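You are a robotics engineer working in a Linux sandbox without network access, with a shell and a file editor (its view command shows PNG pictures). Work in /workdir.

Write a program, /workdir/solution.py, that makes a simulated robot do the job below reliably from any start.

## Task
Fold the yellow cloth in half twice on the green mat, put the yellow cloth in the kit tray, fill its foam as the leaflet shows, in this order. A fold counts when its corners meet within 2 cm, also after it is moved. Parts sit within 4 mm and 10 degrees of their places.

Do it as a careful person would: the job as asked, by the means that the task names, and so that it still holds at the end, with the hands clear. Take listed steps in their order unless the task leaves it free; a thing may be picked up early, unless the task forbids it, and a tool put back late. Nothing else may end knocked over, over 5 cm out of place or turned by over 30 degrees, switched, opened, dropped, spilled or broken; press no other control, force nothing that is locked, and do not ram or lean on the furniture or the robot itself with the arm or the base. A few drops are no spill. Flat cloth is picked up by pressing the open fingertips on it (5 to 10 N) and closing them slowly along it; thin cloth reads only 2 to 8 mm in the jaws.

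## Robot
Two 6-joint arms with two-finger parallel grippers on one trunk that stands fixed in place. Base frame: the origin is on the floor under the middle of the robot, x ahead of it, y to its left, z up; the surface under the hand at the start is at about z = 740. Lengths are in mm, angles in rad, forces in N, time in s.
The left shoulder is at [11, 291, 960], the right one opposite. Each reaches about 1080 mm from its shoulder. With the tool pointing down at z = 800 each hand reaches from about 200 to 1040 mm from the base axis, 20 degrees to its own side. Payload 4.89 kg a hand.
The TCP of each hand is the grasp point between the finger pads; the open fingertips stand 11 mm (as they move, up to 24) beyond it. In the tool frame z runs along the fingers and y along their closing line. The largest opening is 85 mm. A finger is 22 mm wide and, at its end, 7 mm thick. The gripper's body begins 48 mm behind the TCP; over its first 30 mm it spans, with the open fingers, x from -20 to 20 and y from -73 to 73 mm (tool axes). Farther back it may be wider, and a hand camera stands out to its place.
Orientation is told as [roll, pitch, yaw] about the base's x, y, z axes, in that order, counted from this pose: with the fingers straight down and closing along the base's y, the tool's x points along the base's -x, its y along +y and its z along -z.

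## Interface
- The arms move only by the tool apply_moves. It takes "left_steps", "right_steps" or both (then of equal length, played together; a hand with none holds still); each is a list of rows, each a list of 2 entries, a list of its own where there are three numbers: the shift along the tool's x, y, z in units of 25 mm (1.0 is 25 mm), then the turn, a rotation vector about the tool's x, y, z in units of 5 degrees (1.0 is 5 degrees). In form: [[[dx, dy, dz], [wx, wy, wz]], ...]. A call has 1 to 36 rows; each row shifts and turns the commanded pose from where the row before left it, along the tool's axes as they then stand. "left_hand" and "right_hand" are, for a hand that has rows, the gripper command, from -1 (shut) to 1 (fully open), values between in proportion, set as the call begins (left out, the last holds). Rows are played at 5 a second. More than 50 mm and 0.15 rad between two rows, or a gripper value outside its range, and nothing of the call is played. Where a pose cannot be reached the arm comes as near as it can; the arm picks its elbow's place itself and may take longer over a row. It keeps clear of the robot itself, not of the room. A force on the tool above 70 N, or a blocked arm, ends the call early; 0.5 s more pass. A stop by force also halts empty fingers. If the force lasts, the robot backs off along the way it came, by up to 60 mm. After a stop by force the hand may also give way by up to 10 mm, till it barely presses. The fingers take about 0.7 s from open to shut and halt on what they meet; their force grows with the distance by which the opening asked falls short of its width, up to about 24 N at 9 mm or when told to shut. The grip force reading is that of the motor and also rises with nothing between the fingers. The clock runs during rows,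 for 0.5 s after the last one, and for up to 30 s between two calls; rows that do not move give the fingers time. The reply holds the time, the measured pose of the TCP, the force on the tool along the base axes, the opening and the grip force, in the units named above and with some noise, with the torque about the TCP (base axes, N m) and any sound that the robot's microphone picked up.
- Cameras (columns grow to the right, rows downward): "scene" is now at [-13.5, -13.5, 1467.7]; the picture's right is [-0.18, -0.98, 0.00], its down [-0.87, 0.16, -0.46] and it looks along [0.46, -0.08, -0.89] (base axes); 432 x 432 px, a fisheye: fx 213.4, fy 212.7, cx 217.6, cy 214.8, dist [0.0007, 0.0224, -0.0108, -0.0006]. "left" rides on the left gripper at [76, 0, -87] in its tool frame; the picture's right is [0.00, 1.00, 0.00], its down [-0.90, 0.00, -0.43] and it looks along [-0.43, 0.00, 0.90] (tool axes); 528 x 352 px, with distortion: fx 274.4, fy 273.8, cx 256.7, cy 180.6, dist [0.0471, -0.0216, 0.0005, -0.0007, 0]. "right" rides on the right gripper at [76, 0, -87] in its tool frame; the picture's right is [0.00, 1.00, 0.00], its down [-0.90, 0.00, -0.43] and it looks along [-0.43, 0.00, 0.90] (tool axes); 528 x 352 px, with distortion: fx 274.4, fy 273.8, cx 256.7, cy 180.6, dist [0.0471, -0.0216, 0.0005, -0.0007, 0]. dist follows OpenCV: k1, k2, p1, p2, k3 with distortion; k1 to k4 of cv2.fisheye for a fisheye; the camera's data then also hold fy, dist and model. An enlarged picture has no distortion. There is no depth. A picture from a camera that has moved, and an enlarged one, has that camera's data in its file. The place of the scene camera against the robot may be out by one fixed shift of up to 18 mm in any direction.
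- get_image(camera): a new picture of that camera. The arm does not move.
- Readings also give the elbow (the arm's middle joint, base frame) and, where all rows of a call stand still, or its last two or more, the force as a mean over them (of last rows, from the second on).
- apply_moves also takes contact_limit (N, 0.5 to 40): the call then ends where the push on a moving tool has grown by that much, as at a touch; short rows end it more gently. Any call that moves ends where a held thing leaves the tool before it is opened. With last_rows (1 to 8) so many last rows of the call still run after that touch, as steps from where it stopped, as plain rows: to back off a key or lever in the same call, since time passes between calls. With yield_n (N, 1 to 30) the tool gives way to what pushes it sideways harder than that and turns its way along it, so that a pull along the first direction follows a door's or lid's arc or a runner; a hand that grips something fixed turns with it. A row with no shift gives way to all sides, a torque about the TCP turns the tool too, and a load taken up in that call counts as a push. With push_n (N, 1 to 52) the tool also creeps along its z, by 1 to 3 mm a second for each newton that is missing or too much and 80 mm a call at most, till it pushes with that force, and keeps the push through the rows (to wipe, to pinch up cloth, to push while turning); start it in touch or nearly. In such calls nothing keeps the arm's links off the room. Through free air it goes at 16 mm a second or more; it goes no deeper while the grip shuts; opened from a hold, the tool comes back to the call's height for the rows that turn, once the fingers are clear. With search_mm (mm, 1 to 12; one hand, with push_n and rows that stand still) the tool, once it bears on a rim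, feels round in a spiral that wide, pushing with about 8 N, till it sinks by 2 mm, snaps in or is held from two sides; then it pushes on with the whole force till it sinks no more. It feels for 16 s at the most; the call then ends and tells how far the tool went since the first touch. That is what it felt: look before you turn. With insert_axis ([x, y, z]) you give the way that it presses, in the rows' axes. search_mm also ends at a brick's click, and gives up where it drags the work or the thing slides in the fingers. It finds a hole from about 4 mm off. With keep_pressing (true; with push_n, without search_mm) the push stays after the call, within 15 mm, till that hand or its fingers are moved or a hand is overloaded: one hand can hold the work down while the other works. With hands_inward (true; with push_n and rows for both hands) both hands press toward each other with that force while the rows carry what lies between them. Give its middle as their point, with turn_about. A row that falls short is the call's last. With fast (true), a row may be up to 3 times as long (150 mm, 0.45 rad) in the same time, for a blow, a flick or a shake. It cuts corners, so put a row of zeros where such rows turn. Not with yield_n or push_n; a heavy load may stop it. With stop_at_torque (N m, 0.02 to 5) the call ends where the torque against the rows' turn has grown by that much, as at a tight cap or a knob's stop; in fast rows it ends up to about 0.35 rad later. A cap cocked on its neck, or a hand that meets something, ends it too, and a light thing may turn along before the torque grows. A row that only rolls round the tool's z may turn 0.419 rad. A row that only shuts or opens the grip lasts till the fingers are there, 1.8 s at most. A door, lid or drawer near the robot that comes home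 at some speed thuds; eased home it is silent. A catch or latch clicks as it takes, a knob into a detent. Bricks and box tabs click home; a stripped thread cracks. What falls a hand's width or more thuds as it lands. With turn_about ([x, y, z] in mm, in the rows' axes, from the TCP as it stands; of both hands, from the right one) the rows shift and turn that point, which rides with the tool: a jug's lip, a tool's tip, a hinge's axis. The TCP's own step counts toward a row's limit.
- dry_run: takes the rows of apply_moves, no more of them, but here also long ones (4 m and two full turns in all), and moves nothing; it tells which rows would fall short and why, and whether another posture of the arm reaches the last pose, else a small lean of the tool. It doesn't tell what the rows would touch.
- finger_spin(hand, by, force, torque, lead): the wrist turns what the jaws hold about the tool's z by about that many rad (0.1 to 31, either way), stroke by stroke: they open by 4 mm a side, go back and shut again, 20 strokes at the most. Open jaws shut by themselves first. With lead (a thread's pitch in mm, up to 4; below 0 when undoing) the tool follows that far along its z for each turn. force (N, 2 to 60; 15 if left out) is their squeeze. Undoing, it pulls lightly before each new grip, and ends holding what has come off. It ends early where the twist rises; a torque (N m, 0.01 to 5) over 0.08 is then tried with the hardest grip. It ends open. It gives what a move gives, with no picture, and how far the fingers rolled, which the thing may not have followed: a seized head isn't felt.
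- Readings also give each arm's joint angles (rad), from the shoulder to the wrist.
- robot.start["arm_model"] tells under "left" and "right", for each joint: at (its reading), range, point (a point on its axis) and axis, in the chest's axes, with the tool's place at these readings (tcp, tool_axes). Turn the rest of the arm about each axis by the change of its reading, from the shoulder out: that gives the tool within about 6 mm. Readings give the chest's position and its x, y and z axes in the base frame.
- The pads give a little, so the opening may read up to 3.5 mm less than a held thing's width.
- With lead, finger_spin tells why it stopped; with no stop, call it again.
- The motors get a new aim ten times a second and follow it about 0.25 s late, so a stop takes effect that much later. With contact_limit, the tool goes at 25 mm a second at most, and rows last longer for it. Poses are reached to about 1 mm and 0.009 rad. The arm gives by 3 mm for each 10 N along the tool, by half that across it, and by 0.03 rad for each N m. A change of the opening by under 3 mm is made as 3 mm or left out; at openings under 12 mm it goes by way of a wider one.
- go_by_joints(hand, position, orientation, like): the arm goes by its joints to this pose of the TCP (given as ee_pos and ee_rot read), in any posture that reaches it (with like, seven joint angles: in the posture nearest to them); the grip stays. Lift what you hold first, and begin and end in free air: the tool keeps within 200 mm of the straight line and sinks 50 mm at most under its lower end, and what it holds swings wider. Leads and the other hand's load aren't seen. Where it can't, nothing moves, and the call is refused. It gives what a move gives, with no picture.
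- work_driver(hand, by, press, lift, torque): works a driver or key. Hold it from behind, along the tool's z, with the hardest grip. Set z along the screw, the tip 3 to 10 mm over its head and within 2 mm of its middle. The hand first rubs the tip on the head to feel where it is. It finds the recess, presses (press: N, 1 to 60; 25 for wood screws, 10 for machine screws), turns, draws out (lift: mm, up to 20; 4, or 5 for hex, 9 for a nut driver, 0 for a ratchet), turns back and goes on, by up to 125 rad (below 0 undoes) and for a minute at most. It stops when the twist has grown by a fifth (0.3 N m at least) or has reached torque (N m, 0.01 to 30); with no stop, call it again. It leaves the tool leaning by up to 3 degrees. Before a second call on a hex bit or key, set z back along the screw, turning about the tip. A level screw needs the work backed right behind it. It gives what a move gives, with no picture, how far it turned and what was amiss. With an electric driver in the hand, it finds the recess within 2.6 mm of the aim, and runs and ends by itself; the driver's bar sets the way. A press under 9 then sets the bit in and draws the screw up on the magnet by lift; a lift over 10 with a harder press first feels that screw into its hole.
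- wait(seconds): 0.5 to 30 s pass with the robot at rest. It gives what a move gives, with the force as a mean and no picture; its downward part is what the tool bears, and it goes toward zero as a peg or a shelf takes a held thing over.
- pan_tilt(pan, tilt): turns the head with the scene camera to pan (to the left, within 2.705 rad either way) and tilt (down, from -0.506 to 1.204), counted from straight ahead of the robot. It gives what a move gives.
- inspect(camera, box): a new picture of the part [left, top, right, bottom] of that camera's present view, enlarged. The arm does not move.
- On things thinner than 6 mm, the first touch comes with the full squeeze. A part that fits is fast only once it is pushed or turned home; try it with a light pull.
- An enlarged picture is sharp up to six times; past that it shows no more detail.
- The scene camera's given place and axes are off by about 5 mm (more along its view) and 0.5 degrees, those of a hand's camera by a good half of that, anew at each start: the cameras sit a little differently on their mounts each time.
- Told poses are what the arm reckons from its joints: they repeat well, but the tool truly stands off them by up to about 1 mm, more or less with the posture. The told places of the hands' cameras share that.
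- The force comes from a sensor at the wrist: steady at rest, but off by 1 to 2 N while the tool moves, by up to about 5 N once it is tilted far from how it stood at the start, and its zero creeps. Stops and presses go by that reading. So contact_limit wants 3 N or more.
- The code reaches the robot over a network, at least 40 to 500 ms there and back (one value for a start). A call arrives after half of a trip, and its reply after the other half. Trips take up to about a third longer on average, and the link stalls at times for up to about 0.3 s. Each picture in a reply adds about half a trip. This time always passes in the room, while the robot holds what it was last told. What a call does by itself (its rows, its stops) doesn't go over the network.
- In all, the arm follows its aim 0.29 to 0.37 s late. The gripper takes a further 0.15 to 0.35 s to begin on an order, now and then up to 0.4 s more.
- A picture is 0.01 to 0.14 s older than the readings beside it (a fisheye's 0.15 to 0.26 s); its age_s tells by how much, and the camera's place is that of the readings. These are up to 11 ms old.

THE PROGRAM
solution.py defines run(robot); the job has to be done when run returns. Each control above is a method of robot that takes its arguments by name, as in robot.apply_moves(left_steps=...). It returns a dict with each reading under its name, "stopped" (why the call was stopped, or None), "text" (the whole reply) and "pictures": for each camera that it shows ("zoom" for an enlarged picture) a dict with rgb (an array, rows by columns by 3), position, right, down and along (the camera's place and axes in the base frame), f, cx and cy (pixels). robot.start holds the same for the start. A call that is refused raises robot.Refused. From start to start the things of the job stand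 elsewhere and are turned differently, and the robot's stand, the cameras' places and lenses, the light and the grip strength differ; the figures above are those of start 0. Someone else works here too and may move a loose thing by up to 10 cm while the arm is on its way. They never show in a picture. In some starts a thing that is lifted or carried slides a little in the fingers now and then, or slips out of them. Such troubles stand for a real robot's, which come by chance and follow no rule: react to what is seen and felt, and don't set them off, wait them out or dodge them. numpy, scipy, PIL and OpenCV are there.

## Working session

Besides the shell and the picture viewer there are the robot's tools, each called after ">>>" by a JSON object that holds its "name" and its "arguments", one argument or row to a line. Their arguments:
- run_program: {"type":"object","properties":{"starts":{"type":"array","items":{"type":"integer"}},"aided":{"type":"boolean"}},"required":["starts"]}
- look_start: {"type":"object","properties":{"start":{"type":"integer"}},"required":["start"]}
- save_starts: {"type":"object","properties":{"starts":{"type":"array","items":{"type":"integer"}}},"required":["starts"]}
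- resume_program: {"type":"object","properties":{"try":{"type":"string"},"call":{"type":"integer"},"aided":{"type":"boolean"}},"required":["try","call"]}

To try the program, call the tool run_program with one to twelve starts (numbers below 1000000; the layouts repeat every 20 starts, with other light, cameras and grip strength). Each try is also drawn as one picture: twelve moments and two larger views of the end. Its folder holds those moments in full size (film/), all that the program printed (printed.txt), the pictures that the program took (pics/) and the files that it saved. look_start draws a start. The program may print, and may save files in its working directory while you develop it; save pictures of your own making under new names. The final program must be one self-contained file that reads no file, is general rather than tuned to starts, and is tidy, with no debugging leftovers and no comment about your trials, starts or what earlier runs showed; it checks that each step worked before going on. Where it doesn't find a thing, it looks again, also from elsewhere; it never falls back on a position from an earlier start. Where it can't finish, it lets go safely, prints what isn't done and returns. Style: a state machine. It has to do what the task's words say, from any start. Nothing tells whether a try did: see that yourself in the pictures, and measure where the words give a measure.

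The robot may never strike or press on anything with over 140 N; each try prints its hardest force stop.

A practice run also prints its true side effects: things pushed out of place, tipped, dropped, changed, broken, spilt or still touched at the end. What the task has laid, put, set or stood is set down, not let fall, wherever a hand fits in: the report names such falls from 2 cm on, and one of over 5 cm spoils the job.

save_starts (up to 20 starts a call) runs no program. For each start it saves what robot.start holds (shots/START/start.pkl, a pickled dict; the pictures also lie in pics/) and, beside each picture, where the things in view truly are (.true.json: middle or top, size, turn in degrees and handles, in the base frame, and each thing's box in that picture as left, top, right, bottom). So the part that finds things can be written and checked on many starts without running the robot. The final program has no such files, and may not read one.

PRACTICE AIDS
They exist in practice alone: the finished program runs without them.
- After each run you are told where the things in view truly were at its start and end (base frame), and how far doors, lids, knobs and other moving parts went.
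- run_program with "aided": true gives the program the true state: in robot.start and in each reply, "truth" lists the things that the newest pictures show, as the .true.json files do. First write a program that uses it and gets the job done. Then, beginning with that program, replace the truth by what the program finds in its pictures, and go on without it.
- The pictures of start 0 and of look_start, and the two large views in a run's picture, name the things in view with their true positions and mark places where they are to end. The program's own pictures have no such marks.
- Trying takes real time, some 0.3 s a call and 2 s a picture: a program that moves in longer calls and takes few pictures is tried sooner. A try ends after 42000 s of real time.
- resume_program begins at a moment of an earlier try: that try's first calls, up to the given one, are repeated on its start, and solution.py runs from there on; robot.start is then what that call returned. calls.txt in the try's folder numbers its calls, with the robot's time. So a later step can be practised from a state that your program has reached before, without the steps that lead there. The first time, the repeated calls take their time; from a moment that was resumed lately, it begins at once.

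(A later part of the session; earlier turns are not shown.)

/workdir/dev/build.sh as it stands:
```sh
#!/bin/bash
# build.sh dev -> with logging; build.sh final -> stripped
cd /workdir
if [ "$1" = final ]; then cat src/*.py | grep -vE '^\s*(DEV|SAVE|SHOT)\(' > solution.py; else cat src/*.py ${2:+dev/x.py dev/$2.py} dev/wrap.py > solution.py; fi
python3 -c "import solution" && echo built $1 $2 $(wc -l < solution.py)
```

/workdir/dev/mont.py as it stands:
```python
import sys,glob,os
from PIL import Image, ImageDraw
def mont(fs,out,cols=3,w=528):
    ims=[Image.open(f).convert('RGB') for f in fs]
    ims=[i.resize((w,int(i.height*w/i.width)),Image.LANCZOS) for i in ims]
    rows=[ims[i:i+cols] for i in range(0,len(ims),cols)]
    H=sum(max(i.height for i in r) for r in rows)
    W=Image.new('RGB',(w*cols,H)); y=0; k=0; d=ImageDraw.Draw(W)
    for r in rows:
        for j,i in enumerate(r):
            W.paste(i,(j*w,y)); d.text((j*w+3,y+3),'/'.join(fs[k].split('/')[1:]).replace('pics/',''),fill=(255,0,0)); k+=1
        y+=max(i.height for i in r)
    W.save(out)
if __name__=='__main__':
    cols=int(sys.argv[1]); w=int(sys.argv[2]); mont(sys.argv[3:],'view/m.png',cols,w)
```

```bash
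cd /workdir && bash dev/build.sh final && cp solution.py keep/final218.py && rm -rf keep/src218 && cp -r src keep/src218 && diff keep/final206.py solution.py; grep -nE "DEV|SAVE|SHOT|TRUE\(|truth|open\(['\"]" solution.py; python3 dev/unused.py 2>&1 | tail -5; grep -n "#" solution.py | cut -c1-170
```

```text
built final 1658
759c759,760
<         self.arms.nudge(dict.fromkeys(spots, 30 * UP), opening + 4)
---
>         self.arms.rest(spots, 1, min(opening + 14, FULL_OPEN))      # spreading the fingertips wipes the cloth off them
>         self.arms.nudge(dict.fromkeys(spots, 30 * UP))
leftover? 774 if not self.lies_open():
leftover? 784 def lies_open(self):
leftover? 809 if self.curled_corners(self.allowed_curl) or not self.lies_open():
leftover? 1587 if self.cloth.lies_open():
longest 144
20:TIP = 24.0              # shut fingertips beyond the TCP
24:STIFFNESS = 3.3         # of the arm along the tool, N/mm
29:CLOTH = 300.0           # side of the open cloth
30:HOVER = TABLE + 120     # fingertips stand over everything on the table from here up
31:CLEAR = TABLE + 170     # and travel at this height
42:# ---------------------------------------------------------------- geometry
128:# ------------------------------------------------------------------ motion
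147:        self.wall = -np.inf     # y of the wall on the right, once it has been seen
211:    EMPTY = 0.8         # shut jaws read less than this with nothing in them
350:# ----------------------------------------------------------------- cameras
437:    CAMERA = vec(76, 0, -87 - TIP)      # from the fingertips, in the tool's axes
438:    SIGHT = unit(vec(-0.26, 0, 0.97))   # the middle of what it sees past the fingers
439:    FINGERS = vec(0.33, 0.15)           # open, they hide what is farther aside and down, in focal lengths
548:# ------------------------------------------------------------------- cloth
643:    MET = 18.0          # the widest gap between the corners that will do
644:    FOLDED = 167, 163   # the folded cloth is longer or wider only if its halves lie shifted
645:    FLAP = 48.0         # a pleat this far from the hem falls open again by its weight
646:    INSET = 13.0        # of a pinch from the side
647:    FREE_END = 55.0     # of the first fold beyond the right hand, for the left to take
648:    CORNER, NEAR_HINGE = 135.0, 26.0    # where the hands hold the first fold, from the second
658:        self.hang = {1: self.home.moved(-105), -1: self.home.moved(810 - self.home.origin[0])}   # by the way it is laid
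663:        self.allowed_curl = 7.0     # of a corner; more is put up with if it does not come out
664:        self.trail = mat.ahead      # the side that trailed when it was last laid, and so lies open
759:        self.arms.rest(spots, 1, min(opening + 14, FULL_OPEN))      # spreading the fingertips wipes the cloth off them
872:        curled = (CLOTH - norm(left - right)) / 2       # under the right edge
1057:# ---------------------------------------------------------- rigid things
1112:# In the leaflet's order.
1133:        edges = np.dstack([(dx * dx - dy * dy).sum(2), (2 * dx * dy).sum(2)])   # by doubled angle
1230:# --------------------------------------------------------------------- kit
1250:    BAY = -50.0         # the middle of the cloth's bay, from the tray's
1252:    HANDS_APART = 19.0  # along a part that both hands hold
1257:        self.white = None       # the table's colour in the hand's pictures
1258:        self.places = {}        # where each part was last seen
1260:        self.tried = []         # the tool's axes in grasps of the present part that came to nothing
1375:        if part.is_thin and axes[2, 2] > 0.98:      # loose in its holder: the jaws set it upright
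1544:# ----------------------------------------------------------- state machine
1548:# Each state is a method of Job. It fails by raising, and may name another next state.
```

>>> {"name": "run_program", "arguments": {
  "starts": [200,201,202,203,204,205,206,207,208,209,210,211],
  "aided": false
}}

```text
start 200: the program ran to its end; ended at 880 s after 430 calls; force stops 0; side effects: none; picture: runs/218_start200/film.png
truly, at the start (base frame, mm): yellow cloth middle [771.0, 245.0, 759.0], its own corners [[745.0, 285.0, 748.0], [690.0, 237.0, 745.0], [881.0, 188.0, 745.0], [884.0, 318.0, 745.0]], 31% lying open; green mat top [775.0, 180.0, 744.0], turned 90.0 degrees; kit tray top [680.0, -190.0, 744.0], turned -90.0 degrees; blue spray bottle middle [791.0, -335.0, 789.0], turned -42.0 degrees; red primer bottle middle [868.0, -366.0, 774.0], turned -27.0 degrees; green wax tube middle [481.0, -212.0, 780.0], turned 6.0 degrees; pocket squeegee middle [609.0, -345.0, 789.0], turned -90.0 degrees; felt block middle [708.0, -438.0, 770.0], turned 129.0 degrees; kit tray middle [730.0, -190.0, 755.0], turned -90.0 degrees
truly, at the end (base frame, mm): yellow cloth middle [675.0, -192.0, 748.0], its own corners [[743.0, -124.0, 745.0], [748.0, -124.0, 748.0], [747.0, -122.0, 747.0], [742.0, -121.0, 746.0]], 26% lying open; green mat top [775.0, 180.0, 744.0], turned 90.0 degrees; kit tray top [682.0, -191.0, 744.0], turned -90.0 degrees; blue spray bottle middle [854.0, -127.0, 793.0], turned -41.0 degrees; red primer bottle middle [854.0, -188.0, 778.0], turned -86.0 degrees; green wax tube middle [855.0, -249.0, 784.0], turned -8.0 degrees; pocket squeegee middle [804.0, -141.0, 789.0], turned -89.0 degrees; felt block middle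 [805.0, -239.0, 774.0], turned -90.0 degrees; kit tray middle [732.0, -190.0, 755.0], turned -90.0 degrees; wax tin middle [530.0, 735.0, 748.0], turned -100.0 degrees; red pack middle [435.0, 745.0, 748.0], turned -87.0 degrees; brush middle [630.0, 745.0, 749.0], turned -96.0 degrees
fill: stopped in row 10 (right hand): the held thing left the tool; the commanded pose is now the measured one
The kit is packed.

start 201: the program ran to its end; ended at 882 s after 460 calls; force stops 0; side effects: none; picture: runs/218_start201/film.png
truly, at the start (base frame, mm): yellow cloth middle [739.0, 270.0, 762.0], its own corners [[701.0, 306.0, 745.0], [654.0, 248.0, 745.0], [836.0, 222.0, 745.0], [853.0, 340.0, 745.0]], 34% lying open; green mat top [725.0, 180.0, 744.0], turned 90.0 degrees; kit tray top [630.0, -190.0, 744.0], turned -90.0 degrees; blue spray bottle middle [658.0, -406.0, 789.0], turned -98.0 degrees; red primer bottle middle [781.0, -449.0, 774.0], turned 80.0 degrees; green wax tube middle [827.0, -351.0, 780.0], turned 20.0 degrees; pocket squeegee middle [559.0, -345.0, 789.0], turned -90.0 degrees; felt block middle [478.0, -296.0, 770.0], turned 130.0 degrees; kit tray middle [680.0, -190.0, 755.0], turned -90.0 degrees
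truly, at the end (base frame, mm): yellow cloth middle [626.0, -187.0, 748.0], its own corners [[690.0, -115.0, 745.0], [695.0, -117.0, 748.0], [692.0, -113.0, 747.0], [688.0, -112.0, 746.0]], 27% lying open; green mat top [725.0, 180.0, 744.0], turned 90.0 degrees; kit tray top [630.0, -190.0, 744.0], turned -90.0 degrees; blue spray bottle middle [802.0, -128.0, 793.0], turned -99.0 degrees; red primer bottle middle [801.0, -188.0, 778.0], turned -10.0 degrees; green wax tube middle [802.0, -250.0, 784.0], turned -3.0 degrees; pocket squeegee middle [752.0, -140.0, 789.0], turned -90.0 degrees; felt block middle [751.0, -238.0, 774.0], turned 90.0 degrees; kit tray middle [680.0, -190.0, 755.0], turned -90.0 degrees; wax tin middle [480.0, 735.0, 748.0], turned -100.0 degrees; brush middle [580.0, 745.0, 749.0], turned -96.0 degrees
fill: stopped in row 8 (right hand): the held thing left the tool; the commanded pose is now the measured one
The kit is packed.

start 202: the program ran to its end; ended at 893 s after 436 calls; force stops 0; side effects: none; picture: runs/218_start202/film.png
truly, at the start (base frame, mm): yellow cloth middle [790.0, 171.0, 758.0], its own corners [[770.0, 222.0, 749.0], [709.0, 186.0, 745.0], [861.0, 68.0, 745.0], [906.0, 219.0, 746.0]], 37% lying open; green mat top [725.0, 180.0, 744.0], turned 90.0 degrees; kit tray top [630.0, -190.0, 744.0], turned -90.0 degrees; blue spray bottle middle [625.0, -347.0, 789.0], turned 179.0 degrees; red primer bottle middle [770.0, -385.0, 774.0], turned 57.0 degrees; green wax tube middle [443.0, -239.0, 780.0], turned 16.0 degrees; pocket squeegee middle [559.0, -345.0, 789.0], turned -90.0 degrees; felt block middle [676.0, -472.0, 770.0], turned -126.0 degrees; kit tray middle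 [680.0, -190.0, 755.0], turned -90.0 degrees; cleaning kit leaflet middle [959.0, -293.0, 873.0], turned -88.0 degrees
truly, at the end (base frame, mm): yellow cloth middle [628.0, -191.0, 748.0], its own corners [[696.0, -127.0, 745.0], [702.0, -129.0, 750.0], [698.0, -122.0, 747.0], [698.0, -121.0, 745.0]], 26% lying open; green mat top [725.0, 180.0, 744.0], turned 90.0 degrees; kit tray top [630.0, -190.0, 744.0], turned -90.0 degrees; blue spray bottle middle [801.0, -128.0, 793.0], turned 179.0 degrees; red primer bottle middle [802.0, -190.0, 778.0], turned -3.0 degrees; green wax tube middle [802.0, -250.0, 784.0], turned -14.0 degrees; pocket squeegee middle [754.0, -141.0, 789.0], turned -90.0 degrees; felt block middle [753.0, -238.0, 774.0], turned -90.0 degrees; kit tray middle [680.0, -190.0, 755.0], turned -90.0 degrees; wax tin middle [480.0, 735.0, 748.0], turned -100.0 degrees; brush middle [580.0, 745.0, 749.0], turned -96.0 degrees
The kit is packed.

start 203: the program ran to its end; ended at 920 s after 437 calls; force stops 0; side effects: none; picture: runs/218_start203/film.png
truly, at the start (base frame, mm): yellow cloth middle [759.0, 264.0, 759.0], its own corners [[721.0, 332.0, 761.0], [681.0, 264.0, 745.0], [849.0, 171.0, 746.0], [891.0, 317.0, 745.0]], 32% lying open; green mat top [725.0, 180.0, 744.0], turned 90.0 degrees; kit tray top [630.0, -190.0, 744.0], turned -90.0 degrees; blue spray bottle middle [647.0, -431.0, 789.0], turned -131.0 degrees; red primer bottle middle [664.0, -379.0, 774.0], turned -6.0 degrees; green wax tube middle [808.0, -374.0, 780.0], turned 58.0 degrees; pocket squeegee middle [559.0, -345.0, 789.0], turned -90.0 degrees; felt block middle [470.0, -422.0, 770.0], turned -134.0 degrees; kit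 tray middle [680.0, -190.0, 755.0], turned -90.0 degrees
truly, at the end (base frame, mm): yellow cloth middle [616.0, -186.0, 748.0], its own corners [[685.0, -122.0, 745.0], [680.0, -113.0, 748.0], [677.0, -104.0, 746.0], [672.0, -106.0, 745.0]], 26% lying open; green mat top [725.0, 180.0, 744.0], turned 90.0 degrees; kit tray top [630.0, -190.0, 744.0], turned -90.0 degrees; blue spray bottle middle [803.0, -128.0, 793.0], turned -176.0 degrees; red primer bottle middle [802.0, -190.0, 778.0], turned -66.0 degrees; green wax tube middle [802.0, -250.0, 784.0], turned 28.0 degrees; pocket squeegee middle [755.0, -141.0, 789.0], turned -90.0 degrees; felt block middle [752.0, -239.0, 774.0], turned -90.0 degrees; kit tray middle [680.0, -190.0, 755.0], turned -90.0 degrees; wax tin middle [480.0, 735.0, 748.0], turned -100.0 degrees; brush middle [580.0, 745.0, 749.0], turned -96.0 degrees
The kit is packed.

start 204: the program ran to its end; ended at 1147 s after 582 calls; force stops 0; side effects: none; picture: runs/218_start204/film.png
truly, at the start (base frame, mm): yellow cloth middle [736.0, 213.0, 761.0], its own corners [[699.0, 258.0, 745.0], [664.0, 195.0, 745.0], [850.0, 217.0, 745.0], [798.0, 339.0, 745.0]], 30% lying open; green mat top [675.0, 180.0, 744.0], turned 90.0 degrees; kit tray top [580.0, -190.0, 744.0], turned -90.0 degrees; blue spray bottle middle [733.0, -427.0, 789.0], turned -82.0 degrees; red primer bottle middle [760.0, -358.0, 774.0], turned 19.0 degrees; green wax tube middle [562.0, -344.0, 780.0], turned -133.0 degrees; pocket squeegee middle [509.0, -345.0, 789.0], turned -90.0 degrees; felt block middle [659.0, -347.0, 770.0], turned -109.0 degrees; kit tray middle [630.0, -190.0, 755.0], turned -90.0 degrees;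 cleaning kit leaflet middle [911.0, -305.0, 873.0], turned -86.0 degrees
truly, at the end (base frame, mm): yellow cloth middle [578.0, -191.0, 748.0], its own corners [[639.0, -119.0, 745.0], [649.0, -122.0, 750.0], [642.0, -115.0, 751.0], [640.0, -117.0, 749.0]], 26% lying open; green mat top [675.0, 180.0, 744.0], turned 90.0 degrees; kit tray top [580.0, -191.0, 744.0], turned -90.0 degrees; blue spray bottle middle [751.0, -129.0, 793.0], turned -37.0 degrees; red primer bottle middle [753.0, -191.0, 778.0], turned -42.0 degrees; green wax tube middle [752.0, -252.0, 784.0], turned -163.0 degrees; pocket squeegee middle [705.0, -142.0, 789.0], turned -90.0 degrees; felt block middle [702.0, -240.0, 774.0], turned -90.0 degrees; kit tray middle [630.0, -191.0, 755.0], turned -90.0 degrees; cleaning kit leaflet middle [911.0, -305.0, 873.0], turned -86.0 degrees; brush middle [530.0, 745.0, 749.0], turned -96.0 degrees; wax tin middle [430.0, 735.0, 748.0], turned -100.0 degrees
The kit is packed.

start 205: the program ran to its end; ended at 731 s after 343 calls; force stops 0; side effects: none; picture: runs/218_start205/film.png
truly, at the start (base frame, mm): yellow cloth middle [641.0, 194.0, 760.0], its own corners [[595.0, 226.0, 758.0], [568.0, 159.0, 745.0], [759.0, 144.0, 745.0], [742.0, 298.0, 747.0]], 32% lying open; green mat top [675.0, 180.0, 744.0], turned 90.0 degrees; kit tray top [580.0, -190.0, 744.0], turned -90.0 degrees; blue spray bottle middle [681.0, -410.0, 789.0], turned -118.0 degrees; red primer bottle middle [617.0, -355.0, 774.0], turned 105.0 degrees; green wax tube middle [765.0, -371.0, 780.0], turned 141.0 degrees; pocket squeegee middle [509.0, -345.0, 789.0], turned -90.0 degrees; felt block middle [577.0, -460.0, 770.0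], turned -22.0 degrees; kit tray middle [630.0, -190.0, 755.0], turned -90.0 degrees
truly, at the end (base frame, mm): yellow cloth middle [574.0, -189.0, 748.0], its own corners [[646.0, -124.0, 745.0], [648.0, -124.0, 747.0], [645.0, -120.0, 746.0], [643.0, -116.0, 745.0]], 27% lying open; green mat top [675.0, 180.0, 744.0], turned 90.0 degrees; kit tray top [579.0, -190.0, 744.0], turned -90.0 degrees; blue spray bottle middle [751.0, -128.0, 793.0], turned -149.0 degrees; red primer bottle middle [751.0, -189.0, 778.0], turned 46.0 degrees; green wax tube middle [752.0, -250.0, 784.0], turned 112.0 degrees; pocket squeegee middle [700.0, -140.0, 789.0], turned -89.0 degrees; felt block middle [701.0, -239.0, 774.0], turned 90.0 degrees; kit tray middle [629.0, -190.0, 755.0], turned -90.0 degrees; cleaning kit leaflet middle [919.0, -301.0, 873.0], turned -91.0 degrees; brush middle [530.0, 745.0, 749.0], turned -96.0 degrees; wax tin middle [430.0, 735.0, 748.0], turned -100.0 degrees
The kit is packed.

start 206: the program ran to its end; ended at 861 s after 436 calls; force stops 0; side effects: none; picture: runs/218_start206/film.png
truly, at the start (base frame, mm): yellow cloth middle [854.0, 152.0, 758.0], its own corners [[821.0, 198.0, 749.0], [773.0, 145.0, 745.0], [957.0, 91.0, 745.0], [954.0, 240.0, 747.0]], 35% lying open; green mat top [775.0, 80.0, 744.0], turned 90.0 degrees; kit tray top [680.0, -290.0, 744.0], turned -90.0 degrees; blue spray bottle middle [806.0, -470.0, 789.0], turned -100.0 degrees; red primer bottle middle [874.0, -468.0, 774.0], turned 58.0 degrees; green wax tube middle [722.0, -473.0, 780.0], turned -132.0 degrees; pocket squeegee middle [609.0, -445.0, 789.0], turned -90.0 degrees; felt block middle [862.0, -530.0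, 770.0], turned -168.0 degrees; kit tray middle [730.0, -290.0, 755.0], turned -90.0 degrees
truly, at the end (base frame, mm): yellow cloth middle [676.0, -294.0, 748.0], its own corners [[747.0, -228.0, 745.0], [749.0, -226.0, 749.0], [746.0, -223.0, 749.0], [744.0, -225.0, 746.0]], 27% lying open; green mat top [775.0, 80.0, 744.0], turned 90.0 degrees; kit tray top [680.0, -290.0, 744.0], turned -90.0 degrees; blue spray bottle middle [852.0, -227.0, 793.0], turned -99.0 degrees; green wax tube middle [852.0, -350.0, 784.0], turned -163.0 degrees; pocket squeegee middle [804.0, -240.0, 789.0], turned -90.0 degrees; felt block middle [802.0, -337.0, 774.0], turned 90.0 degrees; wax tin middle [530.0, 635.0, 748.0], turned -100.0 degrees; kit tray middle [730.0, -290.0, 755.0], turned -90.0 degrees; red pack middle [435.0, 645.0, 748.0], turned -87.0 degrees; brush middle [630.0, 645.0, 749.0], turned -96.0 degrees; mailer right inner wall middle [490.0, 746.0, 741.0], turned to 0.0 degrees (shut 90.0, open 0.0)
truly, parts that move: mailer right inner wall turns from 90 (shut) to 0 (open) degrees: 0 at the start, 0 to 0 on the way, 0 at the end
fill: the felt block is not in the fingers
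The kit is packed.

start 207: the program ran to its end; ended at 791 s after 393 calls; force stops 0; side effects: none; picture: runs/218_start207/film.png
truly, at the start (base frame, mm): yellow cloth middle [765.0, 146.0, 757.0], its own corners [[730.0, 194.0, 753.0], [685.0, 139.0, 745.0], [878.0, 97.0, 745.0], [870.0, 256.0, 746.0]], 40% lying open; green mat top [775.0, 130.0, 744.0], turned 90.0 degrees; kit tray top [680.0, -240.0, 744.0], turned -90.0 degrees; blue spray bottle middle [670.0, -499.0, 789.0], turned -94.0 degrees; red primer bottle middle [824.0, -427.0, 774.0], turned 78.0 degrees; green wax tube middle [504.0, -442.0, 780.0], turned 160.0 degrees; pocket squeegee middle [609.0, -395.0, 789.0], turned -90.0 degrees; felt block middle [756.0, -433.0, 770.0], turned 24.0 degrees; kit tray middle [730.0, -240.0, 755.0], turned -90.0 degrees
truly, at the end (base frame, mm): yellow cloth middle [668.0, -238.0, 748.0], its own corners [[733.0, -172.0, 745.0], [731.0, -174.0, 750.0], [736.0, -162.0, 746.0], [731.0, -167.0, 745.0]], 27% lying open; green mat top [775.0, 130.0, 744.0], turned 90.0 degrees; kit tray top [680.0, -240.0, 744.0], turned -90.0 degrees; blue spray bottle middle [852.0, -178.0, 793.0], turned -49.0 degrees; red primer bottle middle [852.0, -240.0, 778.0], turned 19.0 degrees; green wax tube middle [852.0, -300.0, 784.0], turned 130.0 degrees; pocket squeegee middle [803.0, -190.0, 789.0], turned -90.0 degrees; felt block middle [802.0, -289.0, 774.0], turned 90.0 degrees; kit tray middle [730.0, -240.0, 755.0], turned -90.0 degrees; wax tin middle [530.0, 685.0, 748.0], turned -100.0 degrees; red pack middle [435.0, 695.0, 748.0], turned -87.0 degrees; brush middle [630.0, 695.0, 749.0], turned -96.0 degrees
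The kit is packed.

start 208: the program ran to its end; ended at 683 s after 359 calls; force stops 0; side effects: none; picture: runs/218_start208/film.png
truly, at the start (base frame, mm): yellow cloth middle [698.0, 249.0, 759.0], its own corners [[672.0, 286.0, 745.0], [611.0, 240.0, 745.0], [788.0, 169.0, 745.0], [808.0, 329.0, 745.0]], 37% lying open; green mat top [725.0, 130.0, 744.0], turned 90.0 degrees; kit tray top [630.0, -240.0, 744.0], turned -90.0 degrees; blue spray bottle middle [698.0, -439.0, 789.0], turned -10.0 degrees; red primer bottle middle [774.0, -457.0, 774.0], turned -23.0 degrees; green wax tube middle [704.0, -530.0, 780.0], turned -162.0 degrees; pocket squeegee middle [559.0, -395.0, 789.0], turned -90.0 degrees; felt block middle [633.0, -402.0, 770.0], turned 83.0 degrees; kit tray middle [680.0, -240.0, 755.0], turned -90.0 degrees; cleaning kit leaflet middle [973.0, -351.0, 873.0], turned -91.0 degrees
truly, at the end (base frame, mm): yellow cloth middle [626.0, -244.0, 748.0], its own corners [[697.0, -181.0, 746.0], [698.0, -175.0, 748.0], [697.0, -172.0, 746.0], [693.0, -174.0, 745.0]], 27% lying open; green mat top [725.0, 130.0, 744.0], turned 90.0 degrees; kit tray top [630.0, -240.0, 744.0], turned -90.0 degrees; blue spray bottle middle [802.0, -178.0, 793.0], turned -10.0 degrees; red primer bottle middle [801.0, -239.0, 778.0], turned -84.0 degrees; green wax tube middle [802.0, -300.0, 784.0], turned -69.0 degrees; pocket squeegee middle [751.0, -191.0, 789.0], turned -90.0 degrees; felt block middle [752.0, -289.0, 774.0], turned 90.0 degrees; kit tray middle [680.0, -240.0, 755.0], turned -90.0 degrees; wax tin middle [480.0, 685.0, 748.0], turned -100.0 degrees; brush middle [580.0, 695.0, 749.0], turned -96.0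 degrees; red pack middle [385.0, 695.0, 748.0], turned -87.0 degrees
The kit is packed.

start 209: the program ran to its end; ended at 670 s after 361 calls; force stops 0; side effects: none; picture: runs/218_start209/film.png
truly, at the start (base frame, mm): yellow cloth middle [674.0, 272.0, 758.0], its own corners [[657.0, 314.0, 748.0], [590.0, 285.0, 745.0], [753.0, 163.0, 745.0], [802.0, 311.0, 745.0]], 33% lying open; green mat top [675.0, 180.0, 744.0], turned 90.0 degrees; kit tray top [580.0, -190.0, 744.0], turned -90.0 degrees; blue spray bottle middle [605.0, -357.0, 789.0], turned -51.0 degrees; red primer bottle middle [350.0, -285.0, 774.0], turned 3.0 degrees; green wax tube middle [674.0, -349.0, 780.0], turned 54.0 degrees; pocket squeegee middle [509.0, -345.0, 789.0], turned -90.0 degrees; felt block middle [664.0, -451.0, 770.0], turned -61.0 degrees; kit tray middle [630.0, -190.0, 755.0], turned -90.0 degrees; cleaning kit leaflet middle [898.0, -355.0, 873.0], turned -91.0 degrees
truly, at the end (base frame, mm): yellow cloth middle [572.0, -192.0, 748.0], its own corners [[647.0, -134.0, 745.0], [647.0, -130.0, 748.0], [645.0, -122.0, 746.0], [643.0, -124.0, 745.0]], 26% lying open; green mat top [675.0, 180.0, 744.0], turned 90.0 degrees; kit tray top [580.0, -190.0, 744.0], turned -90.0 degrees; blue spray bottle middle [752.0, -127.0, 793.0], turned -51.0 degrees; red primer bottle middle [752.0, -189.0, 778.0], turned 64.0 degrees; green wax tube middle [752.0, -250.0, 784.0], turned 83.0 degrees; pocket squeegee middle [704.0, -140.0, 789.0], turned -90.0 degrees; felt block middle [701.0, -238.0, 774.0], turned -90.0 degrees; kit tray middle [630.0, -190.0, 755.0], turned -90.0 degrees; cleaning kit leaflet middle [898.0, -355.0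, 873.0], turned -91.0 degrees; brush middle [530.0, 745.0, 749.0], turned -96.0 degrees; wax tin middle [430.0, 735.0, 748.0], turned -100.0 degrees
The kit is packed.

start 210: the program ran to its end; ended at 714 s after 364 calls; force stops 0; side effects: none; picture: runs/218_start210/film.png
truly, at the start (base frame, mm): yellow cloth middle [765.0, 160.0, 759.0], its own corners [[732.0, 224.0, 764.0], [683.0, 151.0, 745.0], [863.0, 86.0, 745.0], [898.0, 235.0, 745.0]], 36% lying open; green mat top [725.0, 130.0, 744.0], turned 90.0 degrees; kit tray top [630.0, -240.0, 744.0], turned -90.0 degrees; blue spray bottle middle [762.0, -516.0, 789.0], turned 160.0 degrees; red primer bottle middle [791.0, -411.0, 774.0], turned -31.0 degrees; green wax tube middle [669.0, -463.0, 780.0], turned -139.0 degrees; pocket squeegee middle [559.0, -395.0, 789.0], turned -90.0 degrees; felt block middle [852.0, -409.0, 770.0], turned 109.0 degrees; kit tray middle [680.0, -240.0, 755.0], turned -90.0 degrees
truly, at the end (base frame, mm): yellow cloth middle [623.0, -243.0, 748.0], its own corners [[696.0, -182.0, 745.0], [697.0, -177.0, 749.0], [696.0, -173.0, 748.0], [694.0, -175.0, 745.0]], 27% lying open; green mat top [725.0, 130.0, 744.0], turned 90.0 degrees; kit tray top [630.0, -240.0, 744.0], turned -90.0 degrees; blue spray bottle middle [802.0, -177.0, 793.0], turned 100.0 degrees; red primer bottle middle [803.0, -239.0, 778.0], turned -91.0 degrees; green wax tube middle [802.0, -299.0, 784.0], turned -168.0 degrees; pocket squeegee middle [755.0, -191.0, 789.0], turned -90.0 degrees; felt block middle [753.0, -288.0, 774.0], turned 91.0 degrees; kit tray middle [680.0, -240.0, 755.0], turned -90.0 degrees; wax tin middle [480.0, 685.0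, 748.0], turned -100.0 degrees; brush middle [580.0, 695.0, 749.0], turned -96.0 degrees; red pack middle [385.0, 695.0, 748.0], turned -87.0 degrees
The kit is packed.

start 211: the program ran to its end; ended at 716 s after 381 calls; force stops 0; side effects: none; picture: runs/218_start211/film.png
truly, at the start (base frame, mm): yellow cloth middle [712.0, 269.0, 760.0], its own corners [[697.0, 321.0, 745.0], [642.0, 254.0, 745.0], [825.0, 234.0, 745.0], [802.0, 373.0, 745.0]], 31% lying open; green mat top [725.0, 180.0, 744.0], turned 90.0 degrees; kit tray top [630.0, -190.0, 744.0], turned -90.0 degrees; blue spray bottle middle [753.0, -392.0, 789.0], turned 173.0 degrees; red primer bottle middle [735.0, -325.0, 774.0], turned 180.0 degrees; green wax tube middle [492.0, -222.0, 780.0], turned -61.0 degrees; pocket squeegee middle [559.0, -345.0, 789.0], turned -90.0 degrees; felt block middle [501.0, -460.0, 770.0], turned -5.0 degrees
truly, at the end (base frame, mm): yellow cloth middle [623.0, -191.0, 748.0], its own corners [[683.0, -121.0, 745.0], [697.0, -122.0, 745.0], [695.0, -119.0, 745.0], [679.0, -117.0, 745.0]], 27% lying open; green mat top [725.0, 180.0, 744.0], turned 90.0 degrees; kit tray top [630.0, -190.0, 744.0], turned -90.0 degrees; blue spray bottle middle [801.0, -127.0, 793.0], turned 172.0 degrees; red primer bottle middle [802.0, -190.0, 778.0], turned -120.0 degrees; green wax tube middle [802.0, -250.0, 784.0], turned -91.0 degrees; pocket squeegee middle [755.0, -140.0, 789.0], turned 90.0 degrees; felt block middle [752.0, -238.0, 774.0], turned 90.0 degrees; kit tray middle [680.0, -190.0, 755.0], turned -90.0 degrees; wax tin middle [480.0, 735.0, 748.0], turned -100.0 degrees; brush middle [580.0, 745.0, 749.0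], turned -96.0 degrees
The kit is packed.
```

```bash
cd /workdir; for s in 203 211; do ls runs/218_start$s/pics/*zoom*png; done; python3 dev/mont.py 3 528 runs/218_start203/pics/*zoom*png runs/218_start211/pics/*zoom*png; cat dev/t_gap6.py | head -40
```

```text
runs/218_start203/pics/268_zoom.png
runs/218_start203/pics/284_zoom.png
runs/218_start203/pics/327_zoom.png
runs/218_start203/pics/343_zoom.png
runs/218_start203/pics/487_zoom.png
runs/218_start211/pics/203_zoom.png
runs/218_start211/pics/219_zoom.png
runs/218_start211/pics/262_zoom.png
runs/218_start211/pics/278_zoom.png
runs/218_start211/pics/425_zoom.png
import sys,pickle,numpy as np
sys.path[:0]=['/workdir']
from solution import *
D=[]
for n,rgb,seen,origin,C in pickle.load(open('data/gaps5.pkl','rb')):
    p=Plan.__new__(Plan); p.rgb,p.seen,p.origin,p.step=rgb.astype(np.float32),seen,origin,0.2; D.append((n,p,C))
def measure(plan,k,sx=6,sy=1.5,line=False,yaw=0):
    cloth = yellow(plan.rgb) & plan.seen
    outlines = plan.outlines(cloth, 400)
    grey = np.log(plan.rgb[..., :2].sum(2) + 20)
    any_edge = np.hypot(*slopes(cv2.GaussianBlur(grey, (0, 0), 2)))
    side_edge = np.abs(slopes(cv2.GaussianBlur(grey, (0, 0), 1.5, sigmaY=6))[0])
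    hem=slopes(cv2.GaussianBlur(grey, (0, 0), sx, sigmaY=sy))[1]
    if line: hem=slopes(hem)[1]
    hem=np.abs(hem)
    smooth = cloth & (any_edge < 3.5 * np.median(any_edge[cloth])) & (side_edge < 5 * np.median(side_edge[cloth])) & (hem<k*np.median(hem[cloth]))
    m=cv2.morphologyEx(np.uint8(smooth), cv2.MORPH_OPEN, disc(31)); tops = plan.outlines(m, 200)
    corner = Frame(extreme(outlines[0], heading(yaw + 60)), yaw)
    return (np.linalg.norm(corner.local(tops[0]) * (1.2, 1), axis=1).min() - 1.5 if tops else 99),smooth
if __name__=='__main__':
    V=[(99,),(5,),(4,),(5,6,1.2,True),(4.5,8,1.2,True),(6,6,1.0,True)]
    R=[]
    for n,p,C in D:
        top=C[1 if C[1,2]>=C[0,2] else 0]; out=extreme(C[:,:2],heading(60))
        r=[norm(top[:2]-out),max(norm(a[:2]-b[:2]) for a in C for b in C)]+[measure(p,*v)[0] for v in V]; R.append(r)
        if np.ptp(r[2:])>3 or abs(r[0]-r[2])>7: print(n,*np.round(r).astype(int),(C[1:]-C[0]).astype(int).tolist())
    R=np.array(R); e=R[:,2:]-R[:,:1]; print(len(R),e.mean(0).round(1),e.std(0).round(1))
```

View /workdir/view/m.png

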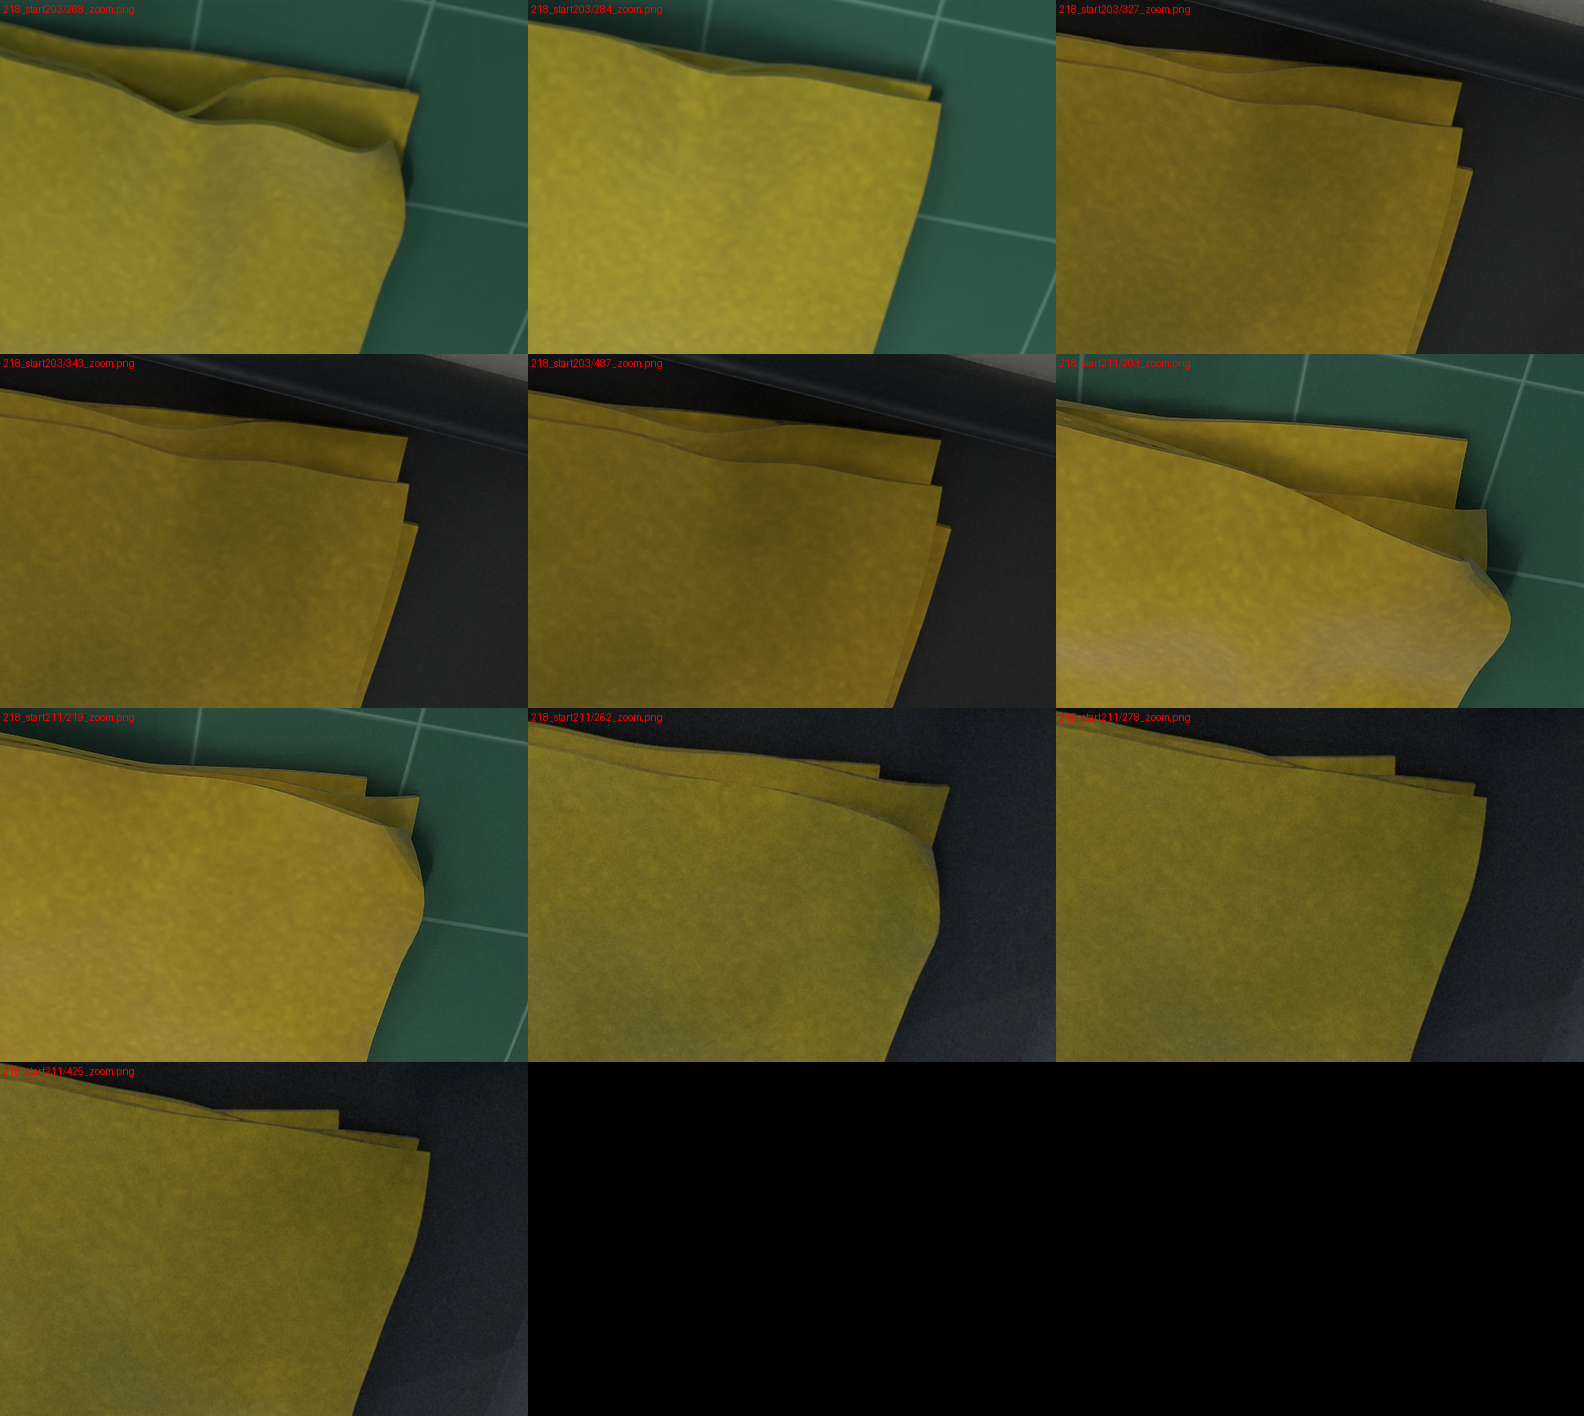

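```bash
cd /workdir; cmp solution.py keep/final218.py && echo is218; sed -n 1,40p src/10_geometry.py; grep -n "class Plan" -A40 src/30_eyes.py; cat dev/t_step2.py; grep -ln gaps5 dev/*.py; ls data
```

```text
is218
"""Fold the yellow cloth twice, lay it in the kit tray and fill the tray's foam.

Lengths are in mm and angles in degrees. A pose is (tip, axes): the point between
the shut fingertips and the tool's axes, both in the base frame.
"""
from collections import Counter, namedtuple
from contextlib import suppress
from itertools import product

import cv2
import numpy as np
from scipy.optimize import least_squares
from scipy.spatial.transform import Rotation

HANDS = ("left", "right")
SIDE = {"left": 1.0, "right": -1.0}
UP = np.array([0.0, 0.0, 1.0])
TOOL_DOWN = np.diag([-1.0, 1.0, -1.0])
FULL_OPEN = 85.0
TIP = 24.0              # shut fingertips beyond the TCP
ROW_TIME = 0.2
MAX_ROWS = 36
STILL = [[0, 0, 0], [0, 0, 0]]
STIFFNESS = 3.3         # of the arm along the tool, N/mm

TABLE = 740.0
MAT = TABLE + 4
FOAM = TABLE + 30
CLOTH = 300.0           # side of the open cloth
HOVER = TABLE + 120     # fingertips stand over everything on the table from here up
CLEAR = TABLE + 170     # and travel at this height


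class StepFailed(Exception):
    """A step did not work out."""


class HoldLost(StepFailed):
    """What the fingers held has left them."""

36:class Plan:
37-    """A picture redrawn to scale on a level plane: rows run along x, columns along y."""
38-
39-    def __init__(self, picture, centre, half, z, step=1.0):
40-        self.step = step
41-        self.origin = np.asarray(centre[:2], float) - half
42-        line = np.arange(int(2 * half / step) + 1) * step
43-        grid = np.broadcast_arrays(self.origin[0] + line[:, None], self.origin[1] + line[None, :], z)
44-        self.rgb, self.seen = sample(picture, np.stack(grid, -1))
45-
46-    def points(self, cells):
47-        """Base-frame x, y of (column, row) cells."""
48-        return self.origin + np.asarray(cells, float).reshape(-1, 2)[:, ::-1] * self.step
49-
50-    def outlines(self, mask, least_area):
51-        """Outlines of a mask's patches, the largest first."""
52-        contours, _ = cv2.findContours(mask.astype(np.uint8), cv2.RETR_EXTERNAL, cv2.CHAIN_APPROX_NONE)
53-        outlines = sorted(map(self.points, contours), key=area, reverse=True)
54-        return [outline for outline in outlines if area(outline) > least_area]
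55-
56-
57-def channels(rgb, blur=1.0):
58-    return cv2.split(cv2.GaussianBlur(rgb.astype(np.float32), (0, 0), blur) + 1)
59-
60-
61-def slopes(image):
62-    return [cv2.Sobel(image, cv2.CV_32F, order, 1 - order, scale=0.125) for order in (1, 0)]
63-
64-
65-def disc(diameter):
66-    return cv2.getStructuringElement(cv2.MORPH_ELLIPSE, (diameter, diameter))
67-
68-
69-def yellow(rgb):
70-    r, g, b = channels(rgb)
71-    return (r > 0.85 * g) & (r < 1.55 * g) & (b < 0.66 * g) & (g > 25)
72-
73-
74-def mat_green(rgb):
75-    r, g, b = channels(rgb, 2.0)
76-    return (g > 1.3 * r) & (g > 1.05 * b) & (g > 25)
import sys,glob,os,pickle,numpy as np
sys.path[:0]=['/workdir','/workdir/dev']
import solution; from solution import *
solution.DEV=lambda *a:None
F='data/steps2.pkl'; D=pickle.load(open(F,'rb')) if os.path.exists(F) else {}
for g in sys.argv[1:]:
  for d in sorted(glob.glob(f'runs/{g}*')):
    fs=sorted(glob.glob(d+'/p[0-9]*.pkl'),key=lambda f:int(os.path.basename(f)[1:-4]))
    if any(k.startswith(d+'/') for k in D): continue
    for f in fs:
        q=pickle.load(open(f,'rb')); p=q['pic']
        if 'close_up' not in q['where'] or 'dist' in p: continue
        c=p['position']+p['along']*(MAT+3-p['position'][2])/p['along'][2]
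        h,w=p['rgb'].shape[:2]; ray=p['along']+p['right']*(w/2-p['cx'])/p['f']+p['down']*(h/2-p['cy'])/p['f']; c=p['position']+ray*(MAT+3-p['position'][2])/ray[2]
        t=q['truth']['yellow cloth']; pl=Plan(p,c,42,MAT+3,0.2); o=pl.outlines(yellow(pl.rgb)&pl.seen,400)
        if o: D[f]=(o[0],np.array(t['own_corners']),top_layer_gap(pl,0))
pickle.dump(D,open(F,'wb'))
R=[]
for f,(o,C,g) in D.items():
    sp=max(norm((a-b)[:2]) for a in C for b in C); r=[]
    A,B=(extreme(o,heading(t)) for t in (20,70))
    r+=[norm(A-B),max(-cv2.pointPolygonTest(np.float32(o),tuple(map(float,A+s*(B-A))),True) for s in np.linspace(0,1,11))]
    R.append((f[5:-4],sp,g,*r))
print(len(R))
for f,sp,g,l,dp in sorted(R,key=lambda r:-r[4]):
    if (sp>20 and g<18) or (dp>2.8 and l>15): print(f,round(sp),'seen',round(g),'|',round(l),round(dp,1))
dev/t_gap5.py
dev/t_gap6.py
gaps.pkl
gaps5.pkl
look0.pkl
look1.pkl
look10.pkl
look11.pkl
look12.pkl
look13.pkl
look14.pkl
look15.pkl
look16.pkl
look17.pkl
look18.pkl
look19.pkl
look2.pkl
look3.pkl
look4.pkl
look5.pkl
look6.pkl
look7.pkl
look8.pkl
look9.pkl
mount122.pkl
steps.pkl
steps2.pkl
```

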